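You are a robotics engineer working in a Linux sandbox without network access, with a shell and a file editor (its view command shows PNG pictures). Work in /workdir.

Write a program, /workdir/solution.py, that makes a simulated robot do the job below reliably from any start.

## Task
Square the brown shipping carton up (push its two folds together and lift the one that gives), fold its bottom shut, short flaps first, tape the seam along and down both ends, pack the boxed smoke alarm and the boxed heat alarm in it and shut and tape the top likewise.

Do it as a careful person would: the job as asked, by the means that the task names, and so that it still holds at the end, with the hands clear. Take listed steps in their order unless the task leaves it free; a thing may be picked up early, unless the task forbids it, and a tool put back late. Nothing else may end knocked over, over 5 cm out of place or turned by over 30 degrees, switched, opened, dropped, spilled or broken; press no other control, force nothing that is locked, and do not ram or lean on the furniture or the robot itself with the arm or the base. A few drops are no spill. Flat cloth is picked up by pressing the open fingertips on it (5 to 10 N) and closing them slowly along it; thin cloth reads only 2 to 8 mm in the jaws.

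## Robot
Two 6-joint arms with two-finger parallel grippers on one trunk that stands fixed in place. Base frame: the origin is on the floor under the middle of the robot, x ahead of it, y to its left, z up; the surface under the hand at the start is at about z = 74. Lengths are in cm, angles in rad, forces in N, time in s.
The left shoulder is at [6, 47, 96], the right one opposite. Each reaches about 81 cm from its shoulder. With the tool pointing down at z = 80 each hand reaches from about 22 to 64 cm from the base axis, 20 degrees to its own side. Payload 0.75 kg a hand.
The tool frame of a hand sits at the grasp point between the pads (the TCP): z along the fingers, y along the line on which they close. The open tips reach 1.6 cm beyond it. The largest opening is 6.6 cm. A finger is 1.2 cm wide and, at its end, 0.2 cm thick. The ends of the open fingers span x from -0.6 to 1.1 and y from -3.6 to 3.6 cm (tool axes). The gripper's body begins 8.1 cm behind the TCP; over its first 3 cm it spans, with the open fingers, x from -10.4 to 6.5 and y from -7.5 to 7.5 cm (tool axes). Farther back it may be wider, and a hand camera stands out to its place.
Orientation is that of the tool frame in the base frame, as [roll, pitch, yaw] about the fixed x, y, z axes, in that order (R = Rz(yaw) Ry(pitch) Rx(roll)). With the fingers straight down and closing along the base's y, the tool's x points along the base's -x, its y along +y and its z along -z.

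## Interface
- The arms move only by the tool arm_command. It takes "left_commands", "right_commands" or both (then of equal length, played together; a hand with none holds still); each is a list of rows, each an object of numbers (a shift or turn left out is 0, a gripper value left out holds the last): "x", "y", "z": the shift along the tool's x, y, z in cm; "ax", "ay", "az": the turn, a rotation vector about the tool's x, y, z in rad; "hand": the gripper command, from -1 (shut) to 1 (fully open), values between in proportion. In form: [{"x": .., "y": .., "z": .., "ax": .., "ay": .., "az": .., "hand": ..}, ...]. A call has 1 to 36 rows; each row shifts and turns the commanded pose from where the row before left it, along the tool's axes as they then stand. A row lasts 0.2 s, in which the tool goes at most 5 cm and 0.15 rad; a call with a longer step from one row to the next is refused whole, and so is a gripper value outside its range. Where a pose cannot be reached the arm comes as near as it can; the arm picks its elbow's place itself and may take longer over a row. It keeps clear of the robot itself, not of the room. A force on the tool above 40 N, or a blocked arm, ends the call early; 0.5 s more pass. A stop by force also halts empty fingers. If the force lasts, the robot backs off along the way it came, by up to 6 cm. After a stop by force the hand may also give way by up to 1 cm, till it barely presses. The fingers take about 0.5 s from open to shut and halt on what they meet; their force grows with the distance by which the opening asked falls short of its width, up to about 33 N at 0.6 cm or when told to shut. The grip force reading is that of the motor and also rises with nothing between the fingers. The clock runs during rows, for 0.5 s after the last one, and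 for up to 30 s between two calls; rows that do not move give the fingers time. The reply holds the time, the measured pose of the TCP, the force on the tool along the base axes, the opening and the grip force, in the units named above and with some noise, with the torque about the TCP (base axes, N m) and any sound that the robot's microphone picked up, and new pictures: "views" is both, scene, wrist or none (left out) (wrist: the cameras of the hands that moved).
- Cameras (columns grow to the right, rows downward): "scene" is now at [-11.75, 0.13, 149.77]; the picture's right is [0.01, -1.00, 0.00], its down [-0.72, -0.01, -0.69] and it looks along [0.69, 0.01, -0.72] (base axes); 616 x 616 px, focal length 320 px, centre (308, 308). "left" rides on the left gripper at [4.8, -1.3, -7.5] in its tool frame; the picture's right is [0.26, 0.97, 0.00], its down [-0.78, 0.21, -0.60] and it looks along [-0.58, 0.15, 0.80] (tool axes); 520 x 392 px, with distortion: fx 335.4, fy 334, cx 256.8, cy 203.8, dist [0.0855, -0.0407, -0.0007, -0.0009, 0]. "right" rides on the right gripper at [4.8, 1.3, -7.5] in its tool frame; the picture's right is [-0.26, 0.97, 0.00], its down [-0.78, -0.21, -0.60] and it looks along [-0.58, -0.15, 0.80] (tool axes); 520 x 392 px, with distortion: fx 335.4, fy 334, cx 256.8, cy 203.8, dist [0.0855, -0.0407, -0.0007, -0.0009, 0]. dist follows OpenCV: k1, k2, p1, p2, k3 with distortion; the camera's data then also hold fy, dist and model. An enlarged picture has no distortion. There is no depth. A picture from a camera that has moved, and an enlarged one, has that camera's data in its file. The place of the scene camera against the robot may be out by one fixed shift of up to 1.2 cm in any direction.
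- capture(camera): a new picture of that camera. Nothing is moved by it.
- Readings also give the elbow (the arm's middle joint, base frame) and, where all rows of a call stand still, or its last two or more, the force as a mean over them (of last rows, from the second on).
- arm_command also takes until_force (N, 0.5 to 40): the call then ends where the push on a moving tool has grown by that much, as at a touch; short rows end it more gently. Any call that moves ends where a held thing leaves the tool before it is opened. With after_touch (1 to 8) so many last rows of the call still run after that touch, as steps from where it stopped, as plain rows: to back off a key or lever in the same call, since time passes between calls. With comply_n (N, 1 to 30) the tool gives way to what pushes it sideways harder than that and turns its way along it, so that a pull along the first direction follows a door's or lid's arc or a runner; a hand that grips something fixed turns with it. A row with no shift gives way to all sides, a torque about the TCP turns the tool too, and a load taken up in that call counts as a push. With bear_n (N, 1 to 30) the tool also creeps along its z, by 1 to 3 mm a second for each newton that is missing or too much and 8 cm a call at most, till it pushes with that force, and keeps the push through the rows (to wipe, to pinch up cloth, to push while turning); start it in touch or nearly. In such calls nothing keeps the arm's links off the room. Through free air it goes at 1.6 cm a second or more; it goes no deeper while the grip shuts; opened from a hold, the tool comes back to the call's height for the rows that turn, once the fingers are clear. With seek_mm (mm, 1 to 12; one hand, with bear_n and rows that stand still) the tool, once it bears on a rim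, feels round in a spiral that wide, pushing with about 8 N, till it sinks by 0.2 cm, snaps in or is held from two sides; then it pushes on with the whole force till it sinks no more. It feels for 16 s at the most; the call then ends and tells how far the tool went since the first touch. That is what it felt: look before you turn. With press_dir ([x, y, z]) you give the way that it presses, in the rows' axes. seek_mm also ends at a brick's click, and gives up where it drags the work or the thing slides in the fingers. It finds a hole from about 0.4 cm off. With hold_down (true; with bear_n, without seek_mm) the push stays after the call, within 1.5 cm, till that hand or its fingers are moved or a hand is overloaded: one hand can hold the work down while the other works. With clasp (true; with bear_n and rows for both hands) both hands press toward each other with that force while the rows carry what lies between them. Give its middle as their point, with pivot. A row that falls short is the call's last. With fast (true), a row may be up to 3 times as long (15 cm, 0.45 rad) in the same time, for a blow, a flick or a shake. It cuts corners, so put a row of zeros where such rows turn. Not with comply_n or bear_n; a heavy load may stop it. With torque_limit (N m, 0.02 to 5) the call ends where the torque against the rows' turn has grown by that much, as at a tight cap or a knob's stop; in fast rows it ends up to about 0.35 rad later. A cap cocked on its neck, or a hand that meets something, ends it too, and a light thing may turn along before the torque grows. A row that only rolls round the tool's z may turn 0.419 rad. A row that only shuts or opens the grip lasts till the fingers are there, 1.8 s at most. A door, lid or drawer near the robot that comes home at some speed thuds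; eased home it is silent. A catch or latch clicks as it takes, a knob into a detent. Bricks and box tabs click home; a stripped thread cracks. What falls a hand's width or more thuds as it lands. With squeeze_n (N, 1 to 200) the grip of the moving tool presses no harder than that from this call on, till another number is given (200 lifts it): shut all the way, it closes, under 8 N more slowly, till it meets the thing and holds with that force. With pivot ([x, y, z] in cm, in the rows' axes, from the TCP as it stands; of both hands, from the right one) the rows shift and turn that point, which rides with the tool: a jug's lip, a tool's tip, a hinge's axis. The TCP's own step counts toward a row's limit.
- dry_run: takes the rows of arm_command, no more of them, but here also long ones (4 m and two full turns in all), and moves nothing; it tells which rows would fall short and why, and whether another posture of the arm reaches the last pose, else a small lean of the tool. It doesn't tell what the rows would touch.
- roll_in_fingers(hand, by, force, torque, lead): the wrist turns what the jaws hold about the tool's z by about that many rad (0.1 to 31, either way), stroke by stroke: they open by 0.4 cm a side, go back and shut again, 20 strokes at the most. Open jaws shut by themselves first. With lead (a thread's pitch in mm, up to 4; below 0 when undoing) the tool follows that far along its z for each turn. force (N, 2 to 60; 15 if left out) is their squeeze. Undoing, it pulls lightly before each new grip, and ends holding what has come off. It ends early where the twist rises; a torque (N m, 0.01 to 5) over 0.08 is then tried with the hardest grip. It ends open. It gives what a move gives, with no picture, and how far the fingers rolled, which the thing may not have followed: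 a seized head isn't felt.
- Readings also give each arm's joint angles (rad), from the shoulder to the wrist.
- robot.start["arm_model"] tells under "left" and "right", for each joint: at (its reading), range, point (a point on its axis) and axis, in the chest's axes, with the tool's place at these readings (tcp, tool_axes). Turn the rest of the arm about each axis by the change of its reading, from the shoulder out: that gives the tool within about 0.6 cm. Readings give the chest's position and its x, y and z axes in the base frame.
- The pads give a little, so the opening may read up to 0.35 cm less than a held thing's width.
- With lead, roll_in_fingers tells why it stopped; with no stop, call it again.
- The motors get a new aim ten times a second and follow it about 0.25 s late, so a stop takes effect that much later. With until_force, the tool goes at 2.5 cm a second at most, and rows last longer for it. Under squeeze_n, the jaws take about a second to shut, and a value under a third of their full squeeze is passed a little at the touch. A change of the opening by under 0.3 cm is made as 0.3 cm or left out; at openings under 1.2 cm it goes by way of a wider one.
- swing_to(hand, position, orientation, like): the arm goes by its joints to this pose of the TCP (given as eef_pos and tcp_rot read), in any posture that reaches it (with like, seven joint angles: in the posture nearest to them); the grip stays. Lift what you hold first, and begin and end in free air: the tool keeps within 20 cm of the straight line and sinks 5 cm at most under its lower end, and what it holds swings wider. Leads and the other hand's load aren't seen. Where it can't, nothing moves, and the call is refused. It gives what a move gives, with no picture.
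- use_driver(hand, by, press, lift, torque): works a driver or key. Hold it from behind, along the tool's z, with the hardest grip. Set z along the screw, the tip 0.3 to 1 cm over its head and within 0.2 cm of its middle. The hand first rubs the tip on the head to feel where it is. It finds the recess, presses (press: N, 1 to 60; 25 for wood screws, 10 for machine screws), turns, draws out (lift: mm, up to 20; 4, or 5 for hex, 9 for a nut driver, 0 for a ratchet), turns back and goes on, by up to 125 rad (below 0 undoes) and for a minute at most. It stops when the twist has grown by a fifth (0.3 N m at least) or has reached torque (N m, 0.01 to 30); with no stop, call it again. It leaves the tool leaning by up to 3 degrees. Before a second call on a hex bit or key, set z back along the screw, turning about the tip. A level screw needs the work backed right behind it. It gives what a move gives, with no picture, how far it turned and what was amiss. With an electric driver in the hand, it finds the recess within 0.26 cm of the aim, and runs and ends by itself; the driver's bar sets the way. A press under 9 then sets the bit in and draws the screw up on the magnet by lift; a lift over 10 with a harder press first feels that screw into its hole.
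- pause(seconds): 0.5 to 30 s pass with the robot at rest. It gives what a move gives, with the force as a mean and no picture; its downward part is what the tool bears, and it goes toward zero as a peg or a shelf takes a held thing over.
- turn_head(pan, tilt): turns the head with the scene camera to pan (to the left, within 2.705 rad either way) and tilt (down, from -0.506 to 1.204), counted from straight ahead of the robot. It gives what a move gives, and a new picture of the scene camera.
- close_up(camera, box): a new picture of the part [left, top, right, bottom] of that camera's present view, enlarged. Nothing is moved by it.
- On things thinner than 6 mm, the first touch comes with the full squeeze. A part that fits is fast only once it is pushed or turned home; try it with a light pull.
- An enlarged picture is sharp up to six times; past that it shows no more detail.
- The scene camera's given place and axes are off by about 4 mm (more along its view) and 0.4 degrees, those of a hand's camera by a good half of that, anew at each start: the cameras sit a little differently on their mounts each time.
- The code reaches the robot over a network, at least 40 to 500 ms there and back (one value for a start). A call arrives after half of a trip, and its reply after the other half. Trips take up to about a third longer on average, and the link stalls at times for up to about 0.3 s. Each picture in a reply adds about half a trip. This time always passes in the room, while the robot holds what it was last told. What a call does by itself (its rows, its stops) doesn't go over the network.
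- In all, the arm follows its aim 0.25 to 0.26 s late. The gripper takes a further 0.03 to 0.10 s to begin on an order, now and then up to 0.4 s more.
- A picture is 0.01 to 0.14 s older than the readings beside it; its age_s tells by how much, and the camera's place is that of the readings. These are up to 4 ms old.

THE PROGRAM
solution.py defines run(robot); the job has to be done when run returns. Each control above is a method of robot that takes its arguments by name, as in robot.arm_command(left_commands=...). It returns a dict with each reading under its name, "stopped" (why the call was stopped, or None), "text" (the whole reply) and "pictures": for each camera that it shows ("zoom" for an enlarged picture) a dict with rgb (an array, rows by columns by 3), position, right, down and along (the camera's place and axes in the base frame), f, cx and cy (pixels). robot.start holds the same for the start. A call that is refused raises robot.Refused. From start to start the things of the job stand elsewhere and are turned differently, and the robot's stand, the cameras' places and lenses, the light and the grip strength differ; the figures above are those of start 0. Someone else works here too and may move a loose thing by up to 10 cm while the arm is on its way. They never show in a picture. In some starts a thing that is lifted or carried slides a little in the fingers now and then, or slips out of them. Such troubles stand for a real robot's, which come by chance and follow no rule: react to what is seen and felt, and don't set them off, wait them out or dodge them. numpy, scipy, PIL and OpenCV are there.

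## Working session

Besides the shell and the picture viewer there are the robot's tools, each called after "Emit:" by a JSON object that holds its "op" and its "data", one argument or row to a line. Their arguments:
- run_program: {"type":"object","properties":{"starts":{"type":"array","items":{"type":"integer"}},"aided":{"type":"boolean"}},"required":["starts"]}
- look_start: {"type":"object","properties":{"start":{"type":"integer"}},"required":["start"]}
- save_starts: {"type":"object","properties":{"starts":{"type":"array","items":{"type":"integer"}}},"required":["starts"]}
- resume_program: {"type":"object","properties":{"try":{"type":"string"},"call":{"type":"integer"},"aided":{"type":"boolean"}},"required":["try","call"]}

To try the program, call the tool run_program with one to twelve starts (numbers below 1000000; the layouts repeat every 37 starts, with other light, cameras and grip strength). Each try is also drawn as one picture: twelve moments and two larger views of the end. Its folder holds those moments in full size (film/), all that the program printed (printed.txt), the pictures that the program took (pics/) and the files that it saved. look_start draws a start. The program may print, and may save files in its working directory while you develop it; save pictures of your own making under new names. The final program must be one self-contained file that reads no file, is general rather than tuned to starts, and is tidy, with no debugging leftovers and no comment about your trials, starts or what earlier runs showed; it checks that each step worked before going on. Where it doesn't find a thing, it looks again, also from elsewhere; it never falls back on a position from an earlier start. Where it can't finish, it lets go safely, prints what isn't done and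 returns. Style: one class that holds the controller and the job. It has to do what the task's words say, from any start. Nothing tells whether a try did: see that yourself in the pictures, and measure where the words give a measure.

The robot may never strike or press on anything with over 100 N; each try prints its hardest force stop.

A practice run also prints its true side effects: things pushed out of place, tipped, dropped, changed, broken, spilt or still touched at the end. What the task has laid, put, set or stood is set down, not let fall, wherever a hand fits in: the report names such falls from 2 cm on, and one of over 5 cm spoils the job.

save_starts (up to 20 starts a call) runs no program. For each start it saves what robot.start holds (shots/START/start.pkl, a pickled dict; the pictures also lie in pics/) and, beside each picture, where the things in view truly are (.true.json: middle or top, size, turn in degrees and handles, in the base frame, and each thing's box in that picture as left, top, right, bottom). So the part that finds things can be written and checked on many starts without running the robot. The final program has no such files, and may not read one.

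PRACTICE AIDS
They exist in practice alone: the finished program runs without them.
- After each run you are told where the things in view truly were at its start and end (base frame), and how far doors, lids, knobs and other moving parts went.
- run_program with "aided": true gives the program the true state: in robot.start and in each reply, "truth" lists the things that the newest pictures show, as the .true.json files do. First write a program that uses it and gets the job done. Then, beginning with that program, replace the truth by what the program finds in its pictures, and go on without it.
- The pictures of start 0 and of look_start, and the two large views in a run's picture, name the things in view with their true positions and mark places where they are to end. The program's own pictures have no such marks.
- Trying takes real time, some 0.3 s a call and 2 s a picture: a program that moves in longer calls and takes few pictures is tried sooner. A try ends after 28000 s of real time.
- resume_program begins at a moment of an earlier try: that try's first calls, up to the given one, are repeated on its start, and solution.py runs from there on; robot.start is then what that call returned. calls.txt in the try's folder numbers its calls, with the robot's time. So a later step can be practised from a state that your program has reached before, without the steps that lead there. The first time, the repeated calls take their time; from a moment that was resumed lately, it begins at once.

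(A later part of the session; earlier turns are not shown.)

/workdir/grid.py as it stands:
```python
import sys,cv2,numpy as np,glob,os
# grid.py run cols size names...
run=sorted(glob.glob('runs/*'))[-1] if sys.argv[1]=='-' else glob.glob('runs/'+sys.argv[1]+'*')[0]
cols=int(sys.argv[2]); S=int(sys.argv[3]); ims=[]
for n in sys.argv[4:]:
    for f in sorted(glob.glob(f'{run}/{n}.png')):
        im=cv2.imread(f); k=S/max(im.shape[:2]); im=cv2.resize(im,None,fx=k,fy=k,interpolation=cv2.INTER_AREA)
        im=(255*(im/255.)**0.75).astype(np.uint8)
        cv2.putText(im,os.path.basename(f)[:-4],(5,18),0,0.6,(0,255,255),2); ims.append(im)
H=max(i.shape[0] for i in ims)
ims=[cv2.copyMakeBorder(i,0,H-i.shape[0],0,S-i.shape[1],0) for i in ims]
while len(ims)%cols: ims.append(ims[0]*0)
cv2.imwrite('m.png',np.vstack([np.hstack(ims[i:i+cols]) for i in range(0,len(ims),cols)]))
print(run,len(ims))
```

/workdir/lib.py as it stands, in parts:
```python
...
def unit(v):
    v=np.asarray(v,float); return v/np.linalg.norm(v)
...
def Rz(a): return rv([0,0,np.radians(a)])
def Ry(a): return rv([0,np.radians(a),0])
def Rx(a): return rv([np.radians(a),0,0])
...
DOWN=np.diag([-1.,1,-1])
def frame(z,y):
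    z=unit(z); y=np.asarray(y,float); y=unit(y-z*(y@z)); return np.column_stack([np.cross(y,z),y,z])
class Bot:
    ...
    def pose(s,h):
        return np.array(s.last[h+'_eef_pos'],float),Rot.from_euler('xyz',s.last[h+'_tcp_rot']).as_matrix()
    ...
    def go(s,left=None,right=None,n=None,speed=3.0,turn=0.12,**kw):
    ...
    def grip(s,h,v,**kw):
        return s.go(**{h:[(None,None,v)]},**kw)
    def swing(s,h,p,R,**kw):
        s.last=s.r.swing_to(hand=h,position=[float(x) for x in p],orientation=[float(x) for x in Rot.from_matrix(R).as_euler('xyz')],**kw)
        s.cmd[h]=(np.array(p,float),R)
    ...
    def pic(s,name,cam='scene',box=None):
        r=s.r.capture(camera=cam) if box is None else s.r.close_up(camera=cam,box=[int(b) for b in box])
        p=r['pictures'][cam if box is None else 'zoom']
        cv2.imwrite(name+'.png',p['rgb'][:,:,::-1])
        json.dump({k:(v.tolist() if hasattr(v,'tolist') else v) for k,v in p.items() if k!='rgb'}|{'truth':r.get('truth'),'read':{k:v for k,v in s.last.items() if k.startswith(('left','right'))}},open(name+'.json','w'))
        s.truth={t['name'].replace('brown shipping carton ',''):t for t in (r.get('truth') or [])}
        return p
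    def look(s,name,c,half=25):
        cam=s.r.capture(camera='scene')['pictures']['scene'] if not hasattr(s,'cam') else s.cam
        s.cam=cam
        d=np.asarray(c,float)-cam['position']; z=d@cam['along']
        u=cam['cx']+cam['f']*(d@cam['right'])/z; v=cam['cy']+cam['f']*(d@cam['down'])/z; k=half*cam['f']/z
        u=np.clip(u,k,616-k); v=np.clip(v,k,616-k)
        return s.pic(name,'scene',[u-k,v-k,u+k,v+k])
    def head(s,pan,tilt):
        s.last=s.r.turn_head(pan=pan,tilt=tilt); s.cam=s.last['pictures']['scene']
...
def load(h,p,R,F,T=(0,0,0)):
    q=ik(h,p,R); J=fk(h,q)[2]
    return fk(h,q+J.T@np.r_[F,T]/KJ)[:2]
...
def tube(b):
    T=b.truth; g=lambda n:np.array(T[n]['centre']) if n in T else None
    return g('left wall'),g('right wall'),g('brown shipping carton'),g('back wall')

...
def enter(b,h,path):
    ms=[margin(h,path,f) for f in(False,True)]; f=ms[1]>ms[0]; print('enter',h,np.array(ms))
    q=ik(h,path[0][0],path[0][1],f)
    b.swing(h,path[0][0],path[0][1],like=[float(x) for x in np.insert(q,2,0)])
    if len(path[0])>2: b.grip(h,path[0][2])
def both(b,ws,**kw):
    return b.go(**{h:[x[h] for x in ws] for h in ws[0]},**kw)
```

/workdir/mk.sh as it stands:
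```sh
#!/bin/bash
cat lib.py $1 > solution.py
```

View /workdir/m.png

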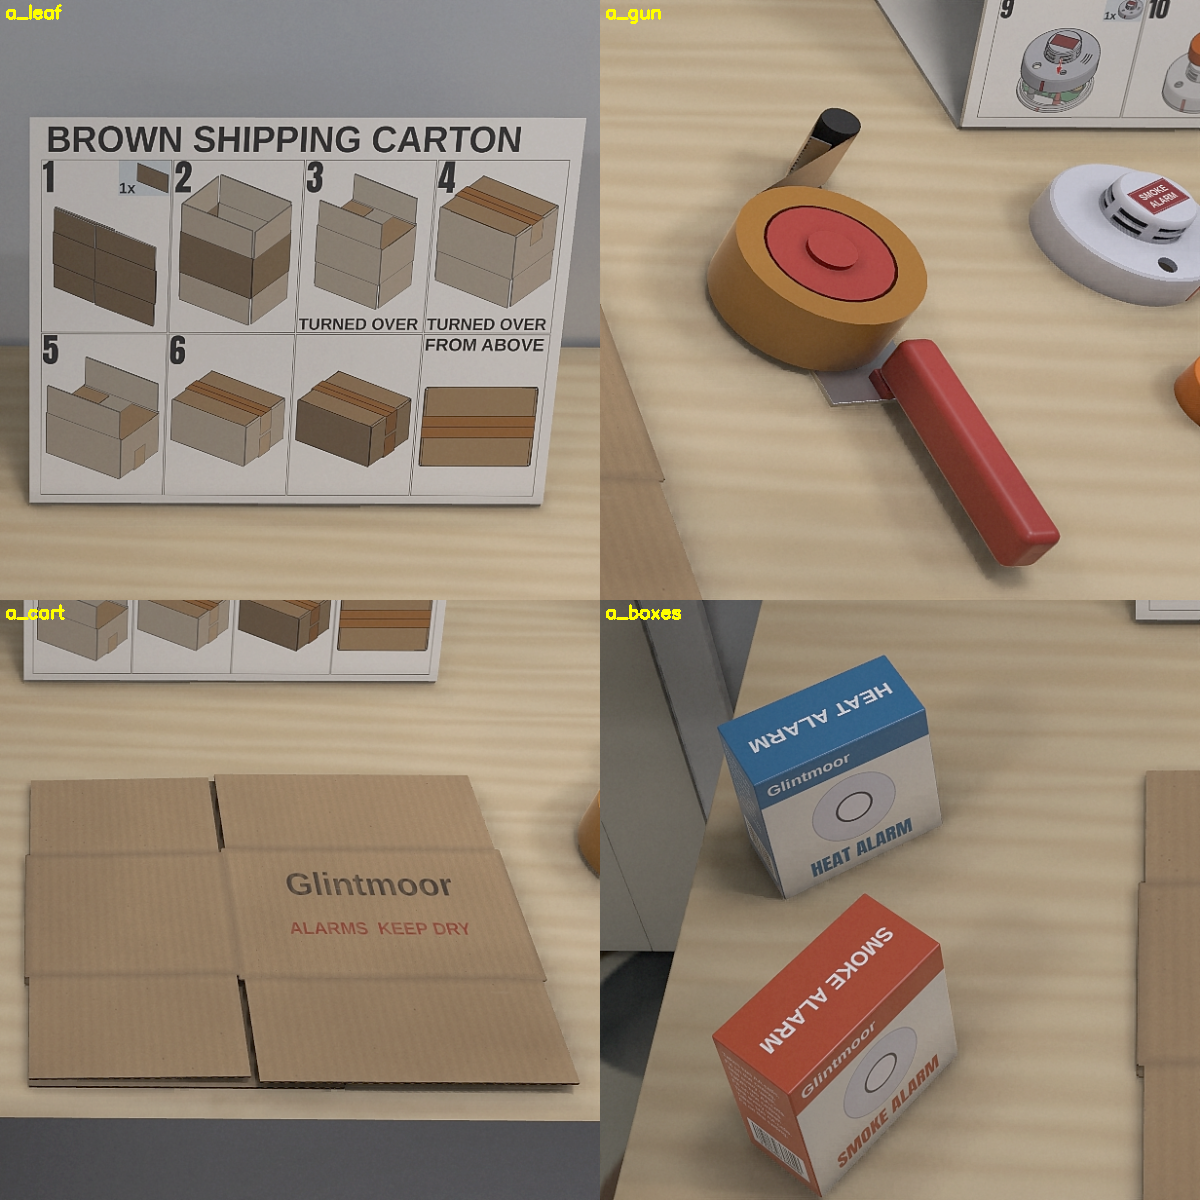

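```bash
cd /workdir; cat > e14.py <<'EOF'
def run(robot):
    b=Bot(robot)
    b.head(0.0,0.55)
    cam=b.cam; o=np.array(cam['position'])
    c=np.array([40.,-8,122]); a=unit(c-o); 
    z=unit(np.cross([0,0,1],a)); up=np.cross(a,z)
    for k,(y,g) in enumerate(((a,1),(up,1),(up,-1),(-up,-1))):
        R=frame(z,y); p=c+z*9
        b.swing('right',p,R); b.grip('right',g)
        p,R=b.pose('right'); b.look('g%d'%k,p-R[:,2]*9,15)
EOF
./mk.sh e14.py
```

```text
(no output)
```

Emit:
{"op": "run_program", "data": {
  "starts": [15]
}}

```text
start 15: the program ran to its end; ended at 18 s after 13 calls; force stops 0; side effects: none; picture: runs/031_start15/film.png
truly, at the start (base frame, cm): brown shipping carton middle [42.2, -13.6, 74.2], turned -95.0 degrees; boxed smoke alarm middle [35.0, 18.5, 79.2], turned -89.0 degrees; brown shipping carton inside top [36.5, -13.0, 82.8], turned -95.0 degrees; boxed heat alarm middle [52.0, 17.8, 79.2], turned -13.0 degrees; brown shipping carton left bottom flap middle [32.3, -9.1, 74.9], turned to 0.0 degrees (shut 90.0, open 0.0); brown shipping carton front bottom flap middle [31.6, -12.5, 74.2], turned to 0.0 degrees (shut 90.0, open 0.0); brown shipping carton left wall middle [42.5, -10.1, 74.9], turned to 2.0 degrees (shut 90.0, open 0.0); brown shipping carton back bottom flap middle [30.0, -29.5, 75.2], turned to 0.0 degrees (shut 90.0, open 0.0); brown shipping carton back wall middle [40.6, -30.5, 75.2], turned to 178.0 degrees (shut 90.0, open 0.0); brown shipping carton left top flap middle [52.7, -11.0, 74.9], turned to 0.0 degrees (shut 90.0, open 0.0); brown shipping carton front top flap middle [52.8, -14.6, 74.2], turned to 0.0 degrees (shut 90.0, open 0.0); brown shipping carton back top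 flap middle [51.2, -31.5, 75.2], turned to 0.0 degrees (shut 90.0, open 0.0)
truly, at the end (base frame, cm): boxed smoke alarm middle [35.0, 18.5, 79.2], turned -89.0 degrees; brown shipping carton inside top [36.5, -13.0, 82.8], turned -95.0 degrees; boxed heat alarm middle [52.0, 17.8, 79.2], turned -13.0 degrees
truly, parts that move: brown shipping carton left bottom flap turns from 90 (shut) to 0 (open) degrees: 0 at the start, 0 to 0 on the way, 0 at the end; brown shipping carton front bottom flap turns from 90 (shut) to 0 (open) degrees: 0 at the start, 0 to 0 on the way, 0 at the end; brown shipping carton left wall turns from 90 (shut) to 0 (open) degrees: 2 at the start, 2 to 2 on the way, 2 at the end; brown shipping carton back bottom flap turns from 90 (shut) to 0 (open) degrees: 0 at the start, 0 to 0 on the way, 0 at the end; brown shipping carton back wall turns from 90 (shut) to 0 (open) degrees: 178 at the start, 178 to 178 on the way, 178 at the end; brown shipping carton left top flap turns from 90 (shut) to 0 (open) degrees: 0 at the start, 0 to 0 on the way, 0 at the end; brown shipping carton front top flap turns from 90 (shut) to 0 (open) degrees: 0 at the start, 0 to 0 on the way, 0 at the end; brown shipping carton back top flap turns from 90 (shut) to 0 (open) degrees: 0 at the start, 0 to 0 on the way, 0 at the end
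```

```bash
cd /workdir; cat > hv.py <<'EOF'
import json,cv2,numpy as np,sys
from lib import *
ims=[]
for k in range(4):
    f='runs/031_start15/g%d'%k; d=json.load(open(f+'.json')); im=cv2.imread(f+'.png'); im=(255*(im/255.)**0.55).astype(np.uint8)
    p=np.array(d['read']['right_eef_pos']); R=Rot.from_euler('xyz',d['read']['right_tcp_rot']).as_matrix()
    def pr(q):
        v=p+R@q-d['position']; z=v@d['along']; return (int(d['cx']+d['f']*(v@d['right'])/z),int(d['cy']+d['f']*(v@d['down'])/z))
    e=np.eye(3)[0 if k==0 else 1]; ez=np.eye(3)[2]
    for u in range(-12,13,2): cv2.line(im,pr(u*e+2*ez),pr(u*e-22*ez),(0,255,255) if u==0 else (255,200,0),1); cv2.putText(im,str(u),pr(u*e+2.5*ez),0,.4,(0,0,255),1)
    for w in range(-22,3,2): cv2.line(im,pr(-12*e+w*ez),pr(12*e+w*ez),(0,255,255) if w==0 else (255,200,0),1); cv2.putText(im,str(w),pr(12*e+w*ez),0,.4,(0,0,255),1)
    ims.append(im)
cv2.imwrite('m.png',np.vstack([np.hstack(ims[:2]),np.hstack(ims[2:])]))
EOF
python3 hv.py
```

```text
(no output)
```

View /workdir/m.png

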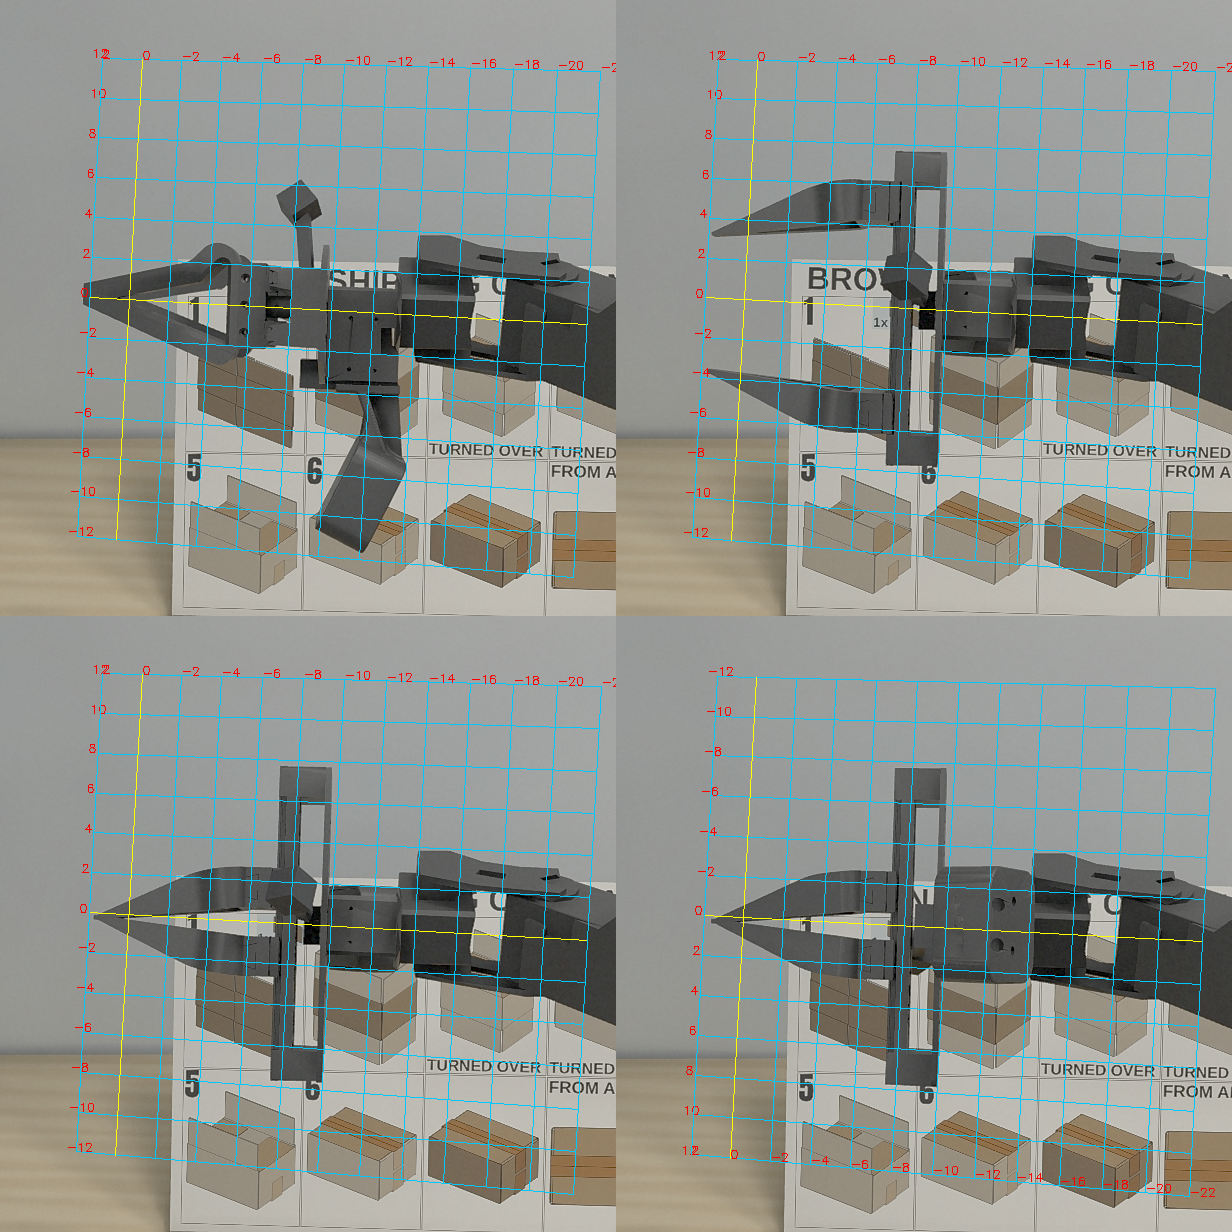

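```bash
cd /workdir
for r in 027 028 029 030; do echo $r; grep -v TEXT runs/${r}_start15/printed.txt | cut -c1-150; done; cat e11.py | tail -22
```

```text
027
enter left [0.49 0.06]
enter right [0.94 0.16]
0a [27.6, -7.3, 88.9] 90 82.0 B [39.4, 41.2, -3.9, -4.3] T [0.0, -0.0, 0.1, 1.3] [-7.4, 14.6, 1.5] [-6.3, -11.9, 2.2]
0b [26.9, -7.5, 88.9] 90 82.1 B [18.5, 19.4, -1.5, -1.4] T [0.0, -0.0, 1.7, 0.5] [9.9, -8.7, 0.5] [9.1, 4.1, -1.0]
1a [27.9, -8.3, 88.9] 90 87.7 B [85.6, 86.5, -1.5, -1.2] T [0.0, -0.0, -1.2, 4.2] [-5.7, 13.4, 6.7] [-5.5, -9.1, 10.2]
1b [27.1, -8.4, 88.9] 90 87.5 B [45.2, 45.8, -1.5, -1.3] T [0.0, -0.0, 2.3, 0.3] [8.7, -8.7, -0.1] [10.5, 4.5, -0.5]
2a [27.5, -8.4, 88.9] 90 87.7 B [116.7, 117.1, -1.5, -1.5] T [0.0, -0.0, 0.1, 2.6] [-7.6, 9.1, 0.9] [-6.2, -3.9, 1.4]
2b [27.4, -8.3, 88.9] 90 87.7 B [63.1, 62.6, -1.4, -1.5] T [0.0, -0.0, 0.6, 1.8] [9.4, -8.9, -0.3] [8.2, 3.8, -0.7]
3a [27.4, -8.3, 88.9] 90 87.7 B [144.7, 140.6, -1.4, -1.5] T [0.0, -0.0, 0.5, 1.9] [3.8, -7.9, 4.1] [0.7, 2.3, 6.0]
3b [27.4, -8.3, 88.9] 90 87.7 B [79.0, 77.5, -1.4, -1.4] T [0.0, -0.0, 0.6, 1.6] [10.1, -8.7, 0.0] [10.1, 3.6, -1.4]
028
0 [27.5, -8.2, 88.9] -82.0 87.6 B [143.0, 143.1, -1.4, -1.4] T [0.0, -0.0, 0.6, 1.4] [-8.6, 11.8, -0.1] [-5.3, -4.2, 0.5]
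1 [27.5, -8.2, 88.9] -82.0 87.7 B [83.3, 83.1, -1.4, -1.4] T [0.0, -0.0, 0.6, 1.4] [8.6, -9.0, 0.2] [9.9, 4.1, 0.0]
[np.float64(0.00852919726168988), np.float64(0.34478334029819413), -9, -9]
  STOP None
  STOP None
2 [27.5, -8.2, 88.9] -82.0 87.7 B [83.3, 83.1, -1.4, -1.4] T [0.0, -0.0, 0.6, 1.4] [-3.5, 11.1, -4.8] [-6.4, -3.4, -1.7]
  STOP None
3 [27.5, -8.2, 88.9] -82.0 87.7 B [83.3, 83.1, -1.4, -1.4] T [0.0, -0.0, 0.6, 1.4] [-2.8, 11.4, -5.6] [2.9, 0.2, 2.0]
  STOP None
4 [27.4, -8.3, 88.9] -83.0 88.1 B [83.3, 83.1, -1.4, 3.9] T [0.0, -0.0, 1.1, 0.5] [-4.0, 10.7, -2.8] [15.5, 5.0, 12.3]
  STOP None
5 [24.3, -16.0, 88.9] -95.0 89.0 B [83.2, 83.1, -1.4, 6.7] T [0.0, -0.0, 1.2, -1.1] [5.3, -6.0, 2.4] [11.2, 2.5, 1.6]
029
[np.float64(0.5009945365734256), np.float64(0.24752711752274115), np.float64(0.9497485423422338), np.float64(0.582748542342234)]
enter left [0.5  0.25]
enter right [0.95 0.58]
2 [24.4, -16.0, 88.9] -95.0 89.0 B [83.2, 83.1, -0.7, 6.7] T [0.0, -0.0, 1.1, None] [1.2, -1.5, 3.0] [4.3, 0.5, 3.1]
3 [23.8, -16.2, 88.9] -102.0 90.0 B [84.3, 83.9, 24.6, 25.9] T [0.0, -0.0, 4.0, None] [-14.9, 19.9, 4.5] [18.7, -2.9, 9.4]
4 [26.8, -16.1, 88.9] -106.0 90.9 B [90.0, 90.0, 32.3, 90.3] T [0.0, -0.0, -3.1, None] [-6.1, -2.7, 12.7] [4.8, -2.5, 10.8]
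5 [31.3, -14.8, 88.9] -119.0 90.6 B [87.7, 86.4, 15.2, 47.1] T [0.0, -0.0, -1.5, None] [8.4, -6.3, 1.0] [9.1, -1.1, 1.4]
(array([44.9, -8.3, 88.9]), array([ 33. , -29.6,  88.9]), array([ 31.3, -14.8,  88.9]), array([ 46.6, -23. ,  88.9]))
030
[np.float64(0.8045709165230721), np.float64(0.1539012340902275), np.float64(0.6216234906452565), np.float64(0.4162290731805096)]
s0a [27.5, -8.2, 88.9] -83.0 87.7 B [133.5, 133.2, -1.4, -1.4] [-7.8, 10.6, 0.4] [-5.7, -4.6, 0.6]
s0b [27.5, -8.2, 88.9] -83.0 87.7 B [79.0, 78.0, -1.4, -1.4] [9.0, -9.2, 1.5] [8.5, 3.7, -0.8]
s1a [27.6, -8.1, 88.9] -82.0 87.5 B [133.3, 134.9, -1.4, -1.4] [-6.5, 8.4, 0.0] [-4.6, -2.8, 1.3]
s1b [27.6, -8.1, 88.9] -82.0 87.7 B [79.0, 79.7, -1.4, -1.4] [9.8, -7.8, -0.4] [10.2, 4.7, -0.7]
enter left [0.8  0.15]
enter right [0.62 0.42]
0 [27.4, -8.2, 88.9] -83.0 88.2 B [78.9, 79.8, 1.1, 3.6] [-0.9, -0.6, 5.8] [13.1, 7.0, 8.2]
  STOP stopped in row 17 (right hand): the force on the tool passed its limit at 40 N (the readings are from after the stop); the commanded pose is no
0a [26.5, -9.6, 88.6] -94.0 89.9 B [78.9, 79.7, 10.3, 12.2] [-3.9, 3.3, -0.5] [-4.9, -2.9, 0.5]
  STOP stopped in row 6 (right hand): the force on the tool passed its limit at 40 N (the readings are from after the stop); the commanded pose is now
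0b [26.1, -9.7, 88.5] -95.0 89.8 B [79.2, 80.0, 10.3, 13.4] [-0.7, -2.3, 2.1] [0.4, -0.6, 1.4]
  STOP stopped in row 14 (right hand): the force on the tool passed its limit at 40 N (the readings are from after the stop); the commanded pose is no
1a [26.3, -9.0, 88.7] -96.0 89.8 B [78.9, 80.0, 9.7, 13.1] [-3.6, 4.5, -1.4] [-5.6, -3.4, -2.1]
1b [27.9, -7.8, 88.9] -95.0 89.9 B [79.7, 80.0, 14.0, 14.0] [-2.7, -0.5, 0.0] [-2.4, -11.5, -1.8]
  STOP stopped in row 11 (right hand): the force on the tool passed its limit at 40 N (the readings are from after the stop); the commanded pose is no
2a [26.7, -8.7, 88.7] -97.0 89.9 B [80.0, 80.6, 9.9, 14.5] [-4.7, 6.3, -0.3] [-4.9, -3.4, -1.6]
2b [27.7, -7.7, 88.8] -95.0 89.9 B [80.8, 80.9, 15.7, 15.7] [-2.6, -2.2, -0.2] [-3.7, -9.9, -2.8]
3 [27.5, -7.5, 88.8] -93.0 90.0 B [82.2, 82.0, 17.4, 18.1] [-2.6, -2.2, -0.2] [-3.7, -9.9, -2.8]
5 [27.5, -2.6, 88.9] -123.0 88.8 B [78.3, 79.1, 6.2, 6.7] [6.2, -7.1, 0.9] [9.9, -1.5, 1.5]
(array([41.3,  2.8, 88.9]), array([ 28. , -17.7,  88.9]), array([27.5, -2.6, 88.9]), array([ 41.9, -12.3,  88.9]))
            out[h]=(p,R,-1)
        return out
    both(b,[hands(x,5.5) for x in range(0,160,5)],speed=1.5); rep('0')
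    both(b,[hands(x) for x in range(150,-6,-10)],speed=1.5); rep('1')
    def longs(be,r=6.5,off=0):
        out={}; a=np.radians(be)
        for h,s in(('left',1),('right',-1)):
            n=-K[:,0]*s; N=n*np.cos(a)+z*np.sin(a)
            d=-unit(z+n*0.55+K[:,1]*s*0.6)
            R=frame(d,K[:,0]*(1))
            p=c+[0,0,.35]+K[:,1]*s*1.0+n*8.67+r*(-n*np.sin(a)+z*np.cos(a))+N*(0.5+off)-R[:,2]*1.6
            R2=R@Rz(180)
            out[h]=(p,R if R[:,0]@K[:,1]*s<0 else R2,-1)
        return out
    ws=[longs(0,12,3)]+[longs(x) for x in range(0,91,10)]
    print([margin(h,[w[h] for w in ws],f) for h in ws[0] for f in(0,1)])
    b.go(**{h:(b.cmd[h][0]+[0,0,7],None) for h in b.cmd})
    b.go(**ws[0]); b.go(**longs(0,6.5,2)); rep('2')
    both(b,[longs(x) for x in range(0,46,5)],speed=1.5); rep('3')
    both(b,[longs(x) for x in range(50,96,5)],speed=1.5); rep('4')
    both(b,[longs(x,7,1) for x in range(80,10,-10)],speed=1.5)
    b.go(left=([30,20,108],None),right=([36,-35,108],None)); rep('5')
```

```bash
cd /workdir; cat > e15.py <<'EOF'
SIDE={'left':1,'right':-1}
def top(c,K,h,pos,t=48,rho=0,w=6.6,y=0,F=None):
    """fingertip (y=-1 near finger, +1 far finger) at pos in the carton frame"""
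    s=SIDE[h]; R=K@Ry(rho)@Rx(-s*t)@Rz(s*90)@DOWN
    p=c+K@np.array(pos,float)-R@[-0.4,-s*y*w/2,1.6]
    if F is not None: p,R=load(h,p,R,np.array(F,float))
    return p,R,w/3.3-1
def run(robot):
    b=Bot(robot)
    def rep(k,c=(36,-8,95),half=24):
        b.look('g%s'%k,c,half); T=b.truth; g=lambda n,k='now':T.get(n,{}).get(k)
        print(k,g('brown shipping carton','centre'),g('brown shipping carton','yaw'),g('left wall'),'B',[g(n+' bottom flap') for n in('left','right','front','back')],b.last['left_force'],b.last['right_force'])
    c=np.array([36.2,-7.75,94.85]); K=Rz(4.7)
    two=lambda f:{h:f(h,s) for h,s in SIDE.items()}
    def short(al,off=0,r=5.2):
        a=np.radians(al); n=0.2+off+0.7*np.cos(a)**2
        return two(lambda h,s:top(c,K,h,[-8.67+5.3,s*(12.17-r*np.sin(a)+n*np.cos(a)),r*np.cos(a)+n*np.sin(a)],y=1))
    def roll(k): return two(lambda h,s:top(c,K,h,[-8.67+5.3+.5*k,s*7,-0.45],48-12*k,42*k,6.6-2.6*max(0,2*k-1),1))
    def lon(h,f,be,r,s0,t=48,rho=0,w=6.6,F=None):
        a=np.radians(be)
        return top(c,K,h,[f*(8.67-r*np.sin(a)+.2*np.cos(a)),SIDE[h]*s0,.35+r*np.cos(a)+.2*np.sin(a)],t,rho,w,f,F)
    b.go(**{h:(b.cmd[h][0]+[0,s*3,10],None) for h,s in SIDE.items()})
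    ws=[short(0,4)]+[short(x) for x in range(0,99,7)]+[roll(k) for k in np.linspace(0,1,8)]
    for h in SIDE: enter(b,h,[w[h] for w in ws])
    b.pic('h0','left'); b.pic('h1','right')
    both(b,[short(x) for x in range(0,99,7)],speed=1.5); rep('0')
    both(b,[roll(k) for k in np.linspace(0,.5,6)],speed=1.5); rep('1')
    both(b,[roll(k) for k in np.linspace(.5,1,7)[1:]],speed=1.5); rep('2')
    both(b,[two(lambda h,s:lon(h,-1,52+12*k,3.6+1.2*k,7,36+12*k,42*(1-k),4+2.6*k)) for k in np.linspace(0,1,9)],speed=1.5); rep('3')
    both(b,[two(lambda h,s:lon(h,-1,be,4.8,7)) for be in (70,80,91)],speed=1.5); rep('4')
    b.go(right=[lon('right',-1,91,4.8,7,w=w) for w in np.linspace(6.6,1,8)]+[lon('right',-1,91,4.8,7,w=1,F=(0,0,-7))])
    b.go(left=[top(c,K,'left',[-.5,11,4]),top(c,K,'left',[-.5,15,11]),top(c,K,'left',[10.7,15,11],y=1),lon('left',1,-20,5.8,7)]); rep('5')
    b.go(left=[lon('left',1,be,5.4,7) for be in range(0,92,7)],speed=1.5); rep('6')
    b.go(left=lon('left',1,91,5.4,7,F=(0,0,-7)),n=3); rep('7'); print(tube(b))
EOF
./mk.sh e15.py
```

```text
(no output)
```

Emit:
{"op": "resume_program", "data": {
  "try": "026_start15",
  "call": 73,
  "aided": true
}}

```text
start 15: the program ran to its end; ended at 174 s after 25 calls; force stops 0; side effects: shipper left bottom is still touched; shipper front bottom is still touched; shipper right bottom is still touched; picture: runs/032_start15/film.png
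truly, at the start (base frame, cm): brown shipping carton middle [42.2, -13.6, 74.2], turned -95.0 degrees; boxed smoke alarm middle [35.0, 18.5, 79.2], turned -89.0 degrees; brown shipping carton inside top [36.5, -13.0, 82.8], turned -95.0 degrees; boxed heat alarm middle [52.0, 17.8, 79.2], turned -13.0 degrees; brown shipping carton left bottom flap middle [32.3, -9.1, 74.9], turned to 0.0 degrees (shut 90.0, open 0.0); brown shipping carton front bottom flap middle [31.6, -12.5, 74.2], turned to 0.0 degrees (shut 90.0, open 0.0); brown shipping carton left wall middle [42.5, -10.1, 74.9], turned to 2.0 degrees (shut 90.0, open 0.0); brown shipping carton back bottom flap middle [30.0, -29.5, 75.2], turned to 0.0 degrees (shut 90.0, open 0.0); brown shipping carton back wall middle [40.6, -30.5, 75.2], turned to 178.0 degrees (shut 90.0, open 0.0); brown shipping carton left top flap middle [52.7, -11.0, 74.9], turned to 0.0 degrees (shut 90.0, open 0.0); brown shipping carton front top flap middle [52.8, -14.6, 74.2], turned to 0.0 degrees (shut 90.0, open 0.0); brown shipping carton back top flap middle [51.2, -31.5, 75.2], turned to 0.0 degrees (shut 90.0, open 0.0)
truly, at the end (base frame, cm): brown shipping carton middle [31.4, -7.8, 88.9], turned -78.0 degrees; boxed smoke alarm middle [30.8, 16.6, 76.6], turned -102.0 degrees; boxed heat alarm middle [52.0, 17.8, 79.2], turned -13.0 degrees; brown shipping carton left bottom flap middle [38.2, 1.3, 94.4], turned to 95.4 degrees (shut 90.0, open 0.0); brown shipping carton left wall middle [37.5, 5.6, 88.9], turned to 87.7 degrees (shut 90.0, open 0.0); brown shipping carton right bottom flap middle [41.8, -14.1, 94.2], turned to 97.9 degrees (shut 90.0, open 0.0); brown shipping carton front bottom flap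 middle [31.9, -7.7, 99.5], turned to 5.9 degrees (shut 90.0, open 0.0); brown shipping carton right wall middle [42.5, -18.3, 88.9], turned to 87.7 degrees (shut 90.0, open 0.0); brown shipping carton back bottom flap middle [48.6, -4.9, 99.5], turned to -1.3 degrees (shut 90.0, open 0.0); brown shipping carton back wall middle [48.5, -4.9, 88.9], turned to 92.3 degrees (shut 90.0, open 0.0); brown shipping carton left top flap middle [37.5, 5.6, 78.7], turned to 0.0 degrees (shut 90.0, open 0.0); brown shipping carton front top flap middle [31.5, -7.8, 78.3], turned to 0.4 degrees (shut 90.0, open 0.0); brown shipping carton right top flap middle [42.5, -18.3, 78.7], turned to -0.0 degrees (shut 90.0, open 0.0); carton leaflet middle [72.9, -21.8, 87.3], turned -92.0 degrees; red tape gun middle [42.4, -53.8, 76.9], turned 5.0 degrees
truly, parts that move: brown shipping carton left bottom flap turns from 90 (shut) to 0 (open) degrees: 0 at the start, 0 to 99.3 on the way, 95.4 at the end; brown shipping carton front bottom flap turns from 90 (shut) to 0 (open) degrees: 0 at the start, -1.4 to 26.2 on the way, 5.9 at the end; brown shipping carton left wall turns from 90 (shut) to 0 (open) degrees: 2 at the start, 2 to 88.1 on the way, 87.7 at the end; brown shipping carton back bottom flap turns from 90 (shut) to 0 (open) degrees: 0 at the start, -1.5 to 0 on the way, -1.3 at the end; brown shipping carton back wall turns from 90 (shut) to 0 (open) degrees: 178 at the start, 91.9 to 178 on the way, 92.3 at the end; brown shipping carton left top flap turns from 90 (shut) to 0 (open) degrees: 0 at the start, 0 to 0 on the way, 0 at the end; brown shipping carton front top flap turns from 90 (shut) to 0 (open) degrees: 0 at the start, -2.7 to 1.6 on the way, 0.4 at the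 end; brown shipping carton back top flap turns from 90 (shut) to 0 (open) degrees: 0 at the start, 0 to 0.8 on the way, 0.8 at the end
enter left [0.64 0.52]
enter right [0.63 0.27]
0 [27.7, -8.6, 88.9] -84.0 87.8 B [93.0, 97.1, -1.4, -1.5] [1.1, -0.9, 7.9] [2.3, -0.9, 6.9]
1 [28.1, -8.2, 88.9] -84.0 87.7 B [98.7, 105.4, 5.0, -1.4] [-6.4, 6.3, 2.9] [-9.0, -4.9, 1.4]
2 [30.8, -7.8, 88.9] -85.0 87.8 B [99.3, 102.7, 26.2, -1.4] [-9.7, 9.0, 4.5] [-9.0, -3.4, 5.2]
3 [32.6, -7.7, 88.9] -84.0 87.8 B [87.8, 77.9, 9.1, -1.3] [8.6, -9.6, -2.3] [9.7, 3.9, 0.8]
4 [32.8, -7.7, 88.9] -84.0 87.8 B [88.2, 89.5, 9.1, -1.3] [0.3, 0.0, 6.1] [1.8, 0.3, 6.4]
5 [32.4, -7.7, 88.9] -84.0 88.1 B [86.4, 97.3, 8.9, -1.3] [-10.0, 8.2, -1.6] [5.4, 3.0, 3.4]
6 [31.5, -7.8, 88.9] -78.0 87.7 B [89.7, 97.8, 5.9, -1.3] [7.3, -3.4, 6.0] [4.2, 2.5, 5.9]
7 [31.4, -7.8, 88.9] -78.0 87.7 B [95.1, 97.9, 5.9, -1.3] [2.3, -0.4, 7.6] [3.8, 2.0, 4.5]
(array([37.5,  5.6, 88.9]), array([ 42.5, -18.3,  88.9]), array([31.4, -7.8, 88.9]), array([48.5, -4.9, 88.9]))
```

```bash
cd /workdir; python3 grid.py - 3 460 g0 g1 g2 g3 h0 h1
```

```text
runs/032_start15 6
```

View /workdir/m.png

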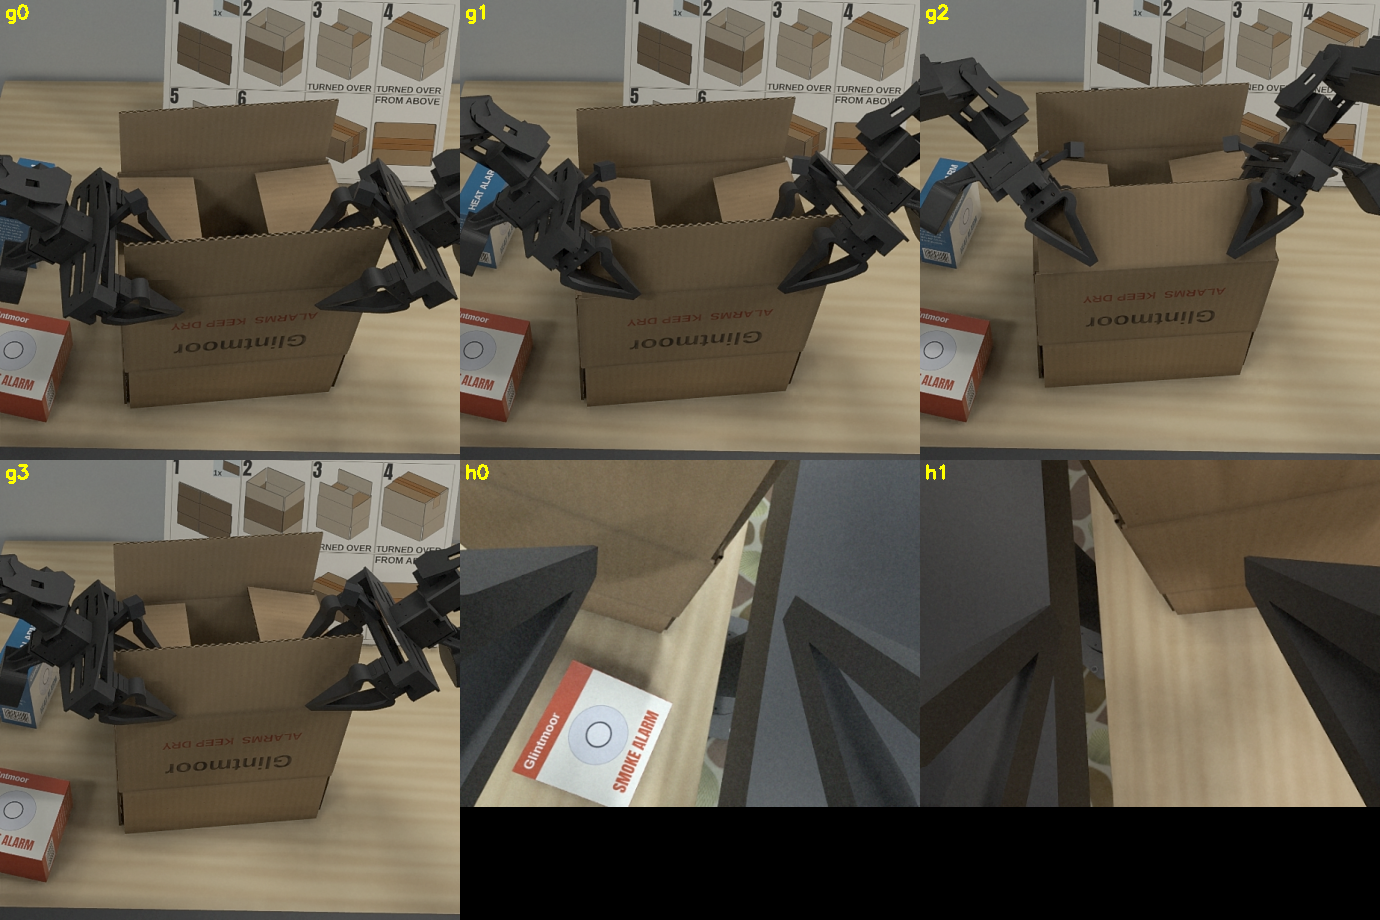

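```bash
cd /workdir; cat > e15.py <<'EOF'
SIDE={'left':1,'right':-1}
def top(c,K,h,pos,t=48,rho=0,w=6.6,y=0,F=None):
    """fingertip (y=-1 near finger, +1 far finger) at pos in the carton frame"""
    s=SIDE[h]; R=K@Ry(rho)@Rx(-s*t)@Rz(s*90)@DOWN
    p=c+K@np.array(pos,float)-R@[-0.4,-s*y*w/2,1.6]
    if F is not None: p,R=load(h,p,R,np.array(F,float))
    return p,R,w/3.3-1
def run(robot):
    b=Bot(robot)
    def rep(k,c=(36,-8,95),half=24):
        b.look('g%s'%k,c,half); T=b.truth; g=lambda n,k='now':T.get(n,{}).get(k)
        print(k,g('brown shipping carton','centre'),g('brown shipping carton','yaw'),g('left wall'),'B',[g(n+' bottom flap') for n in('left','right','front','back')],b.last['left_force'],b.last['right_force'])
    c=np.array([36.4,-7.6,94.85]); K=Rz(5.5)
    two=lambda f:{h:f(h,s) for h,s in SIDE.items()}
    def short(al,off=0,r=4.4):
        a=np.radians(al); n=0.2+off+0.7*np.cos(a)**2
        return two(lambda h,s:top(c,K,h,[-8.67+5.3,s*(12.17-r*np.sin(a)+n*np.cos(a)),r*np.cos(a)+n*np.sin(a)],y=1))
    def roll(k,w=6.6): return two(lambda h,s:top(c,K,h,[-8.67+5.3+.5*k,s*7.8,-0.35],48-2*k,42*k,w,1,(0,0,-5*k)))
    def lon(h,f,be,r,s0,t=48,rho=0,w=6.6,F=None):
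        a=np.radians(be)
        return top(c,K,h,[f*(8.67-r*np.sin(a)+.2*np.cos(a)),SIDE[h]*s0,.35+r*np.cos(a)+.2*np.sin(a)],t,rho,w,f,F)
    b.go(**{h:(b.cmd[h][0]+[0,s*3,10],None) for h,s in SIDE.items()})
    ws=[short(0,4)]+[short(x) for x in range(0,99,7)]+[roll(k) for k in np.linspace(0,1,8)]
    for h in SIDE: enter(b,h,[w[h] for w in ws])
    both(b,[short(x) for x in range(0,99,7)],speed=1.5); rep('0')
    both(b,[roll(k) for k in np.linspace(0,1,12)],speed=1.5); rep('1')
    both(b,[roll(1,w) for w in (6.25,5.9,5.55,5.2)],speed=1.5); rep('2')
    both(b,[two(lambda h,s:lon(h,-1,33+17*k,3.4+1.8*k,7.8,46,42-15*k,5.2)) for k in np.linspace(0,1,6)[1:]],speed=1.5); rep('3')
    both(b,[two(lambda h,s:lon(h,-1,50+41*k,5.2,7.8,46,27*max(0,1-2*k),5.2)) for k in np.linspace(0,1,10)[1:]],speed=1.5); rep('4')
    b.go(right=[lon('right',-1,91,5.2,7.8,46,w=w) for w in np.linspace(5.2,2.4,6)]+[lon('right',-1,91,5.2,7.8,46,w=2.4,F=(0,0,-10))])
    b.go(left=[top(c,K,'left',[-.5,11,4]),top(c,K,'left',[-.5,15,13]),top(c,K,'left',[11.5,10,15],rho=15,y=1),lon('left',1,-20,7.5,2,rho=15)]); rep('5')
    b.go(left=[lon('left',1,be,7.3-2*max(0,be-50)/41,2,rho=15*(1-be/91)) for be in range(0,92,7)],speed=1.5); rep('6')
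    b.go(left=lon('left',1,91,5.3,2,F=(0,0,-7)),n=3); rep('7'); print(tube(b))
EOF
./mk.sh e15.py
```

```text
(no output)
```

Emit:
{"op": "resume_program", "data": {
  "try": "026_start15",
  "call": 73,
  "aided": true
}}

```text
start 15: the program ran to its end; ended at 175 s after 23 calls; force stops 0; side effects: shipper front bottom is still touched; shipper left bottom is still touched; shipper right bottom is still touched; picture: runs/033_start15/film.png
truly, at the start (base frame, cm): brown shipping carton middle [42.2, -13.6, 74.2], turned -95.0 degrees; boxed smoke alarm middle [35.0, 18.5, 79.2], turned -89.0 degrees; brown shipping carton inside top [36.5, -13.0, 82.8], turned -95.0 degrees; boxed heat alarm middle [52.0, 17.8, 79.2], turned -13.0 degrees; brown shipping carton left bottom flap middle [32.3, -9.1, 74.9], turned to 0.0 degrees (shut 90.0, open 0.0); brown shipping carton front bottom flap middle [31.6, -12.5, 74.2], turned to 0.0 degrees (shut 90.0, open 0.0); brown shipping carton left wall middle [42.5, -10.1, 74.9], turned to 2.0 degrees (shut 90.0, open 0.0); brown shipping carton back bottom flap middle [30.0, -29.5, 75.2], turned to 0.0 degrees (shut 90.0, open 0.0); brown shipping carton back wall middle [40.6, -30.5, 75.2], turned to 178.0 degrees (shut 90.0, open 0.0); brown shipping carton left top flap middle [52.7, -11.0, 74.9], turned to 0.0 degrees (shut 90.0, open 0.0); brown shipping carton front top flap middle [52.8, -14.6, 74.2], turned to 0.0 degrees (shut 90.0, open 0.0); brown shipping carton back top flap middle [51.2, -31.5, 75.2], turned to 0.0 degrees (shut 90.0, open 0.0)
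truly, at the end (base frame, cm): brown shipping carton middle [28.2, -6.6, 88.0], turned -65.0 degrees; boxed smoke alarm middle [30.8, 16.6, 76.6], turned -102.0 degrees; boxed heat alarm middle [52.0, 17.8, 79.2], turned -13.0 degrees; brown shipping carton left bottom flap middle [32.0, -0.7, 96.5], turned to -13.9 degrees (shut 90.0, open 0.0); brown shipping carton front bottom flap middle [31.0, -5.3, 98.1], turned to -13.6 degrees (shut 90.0, open 0.0); brown shipping carton back bottom flap middle [41.4, -19.0, 96.8], turned to -9.6 degrees (shut 90.0, open 0.0); brown shipping carton right bottom flap middle [41.7, -22.8, 96.9], turned to 9.7 degrees (shut 90.0, open 0.0); brown shipping carton back wall middle [37.2, -21.1, 87.3], turned to 174.3 degrees (shut 90.0, open 0.0); brown shipping carton right wall middle [37.7, -24.8, 87.8], turned to 5.6 degrees (shut 90.0, open 0.0); brown shipping carton left wall middle [27.7, -2.9, 87.6], turned to 5.6 degrees (shut 90.0, open 0.0); brown shipping carton back top flap middle [37.0, -21.1, 77.7], turned to -53.6 degrees (shut 90.0, open 0.0); brown shipping carton right top flap middle [34.1, -26.5, 78.3], turned to -1.1 degrees (shut 90.0, open 0.0); brown shipping carton front top flap middle [24.4, -8.4, 78.3], turned to -3.0 degrees (shut 90.0, open 0.0); brown shipping carton left top flap middle [24.0, -4.7, 78.2], turned to 3.4 degrees (shut 90.0, open 0.0); carton leaflet middle [72.9, -21.8, 87.3], turned -92.0 degrees; red tape gun middle [42.4, -53.8, 76.9], turned 5.0 degrees
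truly, parts that move: brown shipping carton left bottom flap turns from 90 (shut) to 0 (open) degrees: 0 at the start, -13.9 to 4.5 on the way, -13.9 at the end; brown shipping carton front bottom flap turns from 90 (shut) to 0 (open) degrees: 0 at the start, -13.6 to 1.5 on the way, -13.6 at the end; brown shipping carton left wall turns from 90 (shut) to 0 (open) degrees: 2 at the start, 2 to 81.9 on the way, 5.6 at the end; brown shipping carton back bottom flap turns from 90 (shut) to 0 (open) degrees: 0 at the start, -22 to 0 on the way, -9.6 at the end; brown shipping carton back wall turns from 90 (shut) to 0 (open) degrees: 178 at the start, 98.1 to 178 on the way, 174.3 at the end; brown shipping carton left top flap turns from 90 (shut) to 0 (open) degrees: 0 at the start, -1.3 to 4.5 on the way, 3.4 at the end; brown shipping carton front top flap turns from 90 (shut) to 0 (open) degrees: 0 at the start, -7.8 to 0.9 on the way, -3 at the end; brown shipping carton back top flap turns from 90 (shut) to 0 (open) degrees: 0 at the start, -73.5 to 0.8 on the way, -53.6 at the end
enter left [0.77 0.71]
enter right [0.7  0.33]
0 [31.0, -6.5, 88.8] -66.0 28.6 B [4.4, 14.5, -2.9, -12.2] [0.2, 7.0, 9.9] [2.0, -11.4, 25.1]
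  STOP stopped in row 12 (right hand): the arm was blocked (hand on something outside); the commanded pose is now the measured one
1 [32.7, -6.0, 89.9] -75.0 25.4 B [-1.5, 24.1, 1.5, -22.0] [8.6, -4.5, 2.1] [8.5, 2.0, 3.6]
  STOP stopped in row 7 (left hand): the held thing left the tool; the commanded pose is now the measured one
2 [28.4, -7.0, 88.9] -74.0 17.0 B [1.2, 18.7, -5.6, -17.9] [-4.6, 2.3, 1.1] [-3.0, -0.1, -0.1]
3 [28.9, -6.7, 89.0] -69.0 13.7 B [1.4, 15.1, -4.8, -14.7] [1.0, -0.2, -4.6] [1.9, -0.8, -2.0]
4 [31.6, -6.4, 88.2] -68.0 7.3 B [1.3, 11.7, -11.4, -11.7] [4.2, -3.4, 8.9] [2.9, -0.3, 7.2]
5 [30.2, -6.1, 88.1] -73.0 6.7 B [1.2, 11.6, -11.5, -11.6] [-13.3, 13.1, -3.5] [3.4, -0.6, 9.5]
6 [28.6, -6.4, 88.0] -66.0 4.4 B [-8.4, 9.6, -12.9, -9.8] [4.6, 1.5, 13.2] [1.6, 0.3, 8.8]
7 [28.2, -6.6, 88.0] -65.0 5.6 B [-13.8, 9.7, -13.6, -9.6] [0.1, 3.4, 8.1] [1.3, 0.1, 8.0]
(array([27.7, -2.9, 87.6]), array([ 37.7, -24.8,  87.7]), array([28.2, -6.6, 88. ]), array([ 37.2, -21.1,  87.3]))
```

```bash
cd /workdir; cat runs/033_start15/calls.txt | tail -26 | cut -c1-150; ls runs/033_start15/film; python3 grid.py - 3 460 g0 'film/0[6-9]*' 'film/10*'
```

```text
71 133.9 s arm_command
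72 135.4 s arm_command
73 135.8 s close_up
74 137.7 s arm_command
75 139.6 s swing_to
76 140.7 s arm_command
77 142.3 s swing_to
78 143.4 s arm_command
79 147.7 s arm_command
80 148.1 s capture
81 148.6 s close_up
82 152.1 s arm_command
83 152.5 s close_up
84 155.4 s arm_command
85 155.8 s close_up
86 158.0 s arm_command
87 158.4 s close_up
88 161.3 s arm_command
89 161.7 s close_up
90 164.1 s arm_command
91 167.8 s arm_command
92 168.2 s close_up
93 172.3 s arm_command
94 172.7 s close_up
95 174.4 s arm_command
96 174.8 s close_up
00_135s.png
01_135s.png
02_143s.png
03_143s.png
04_148s.png
05_148s.png
06_158s.png
07_158s.png
08_168s.png
09_168s.png
10_175s.png
11_175s.png
runs/033_start15 6
```

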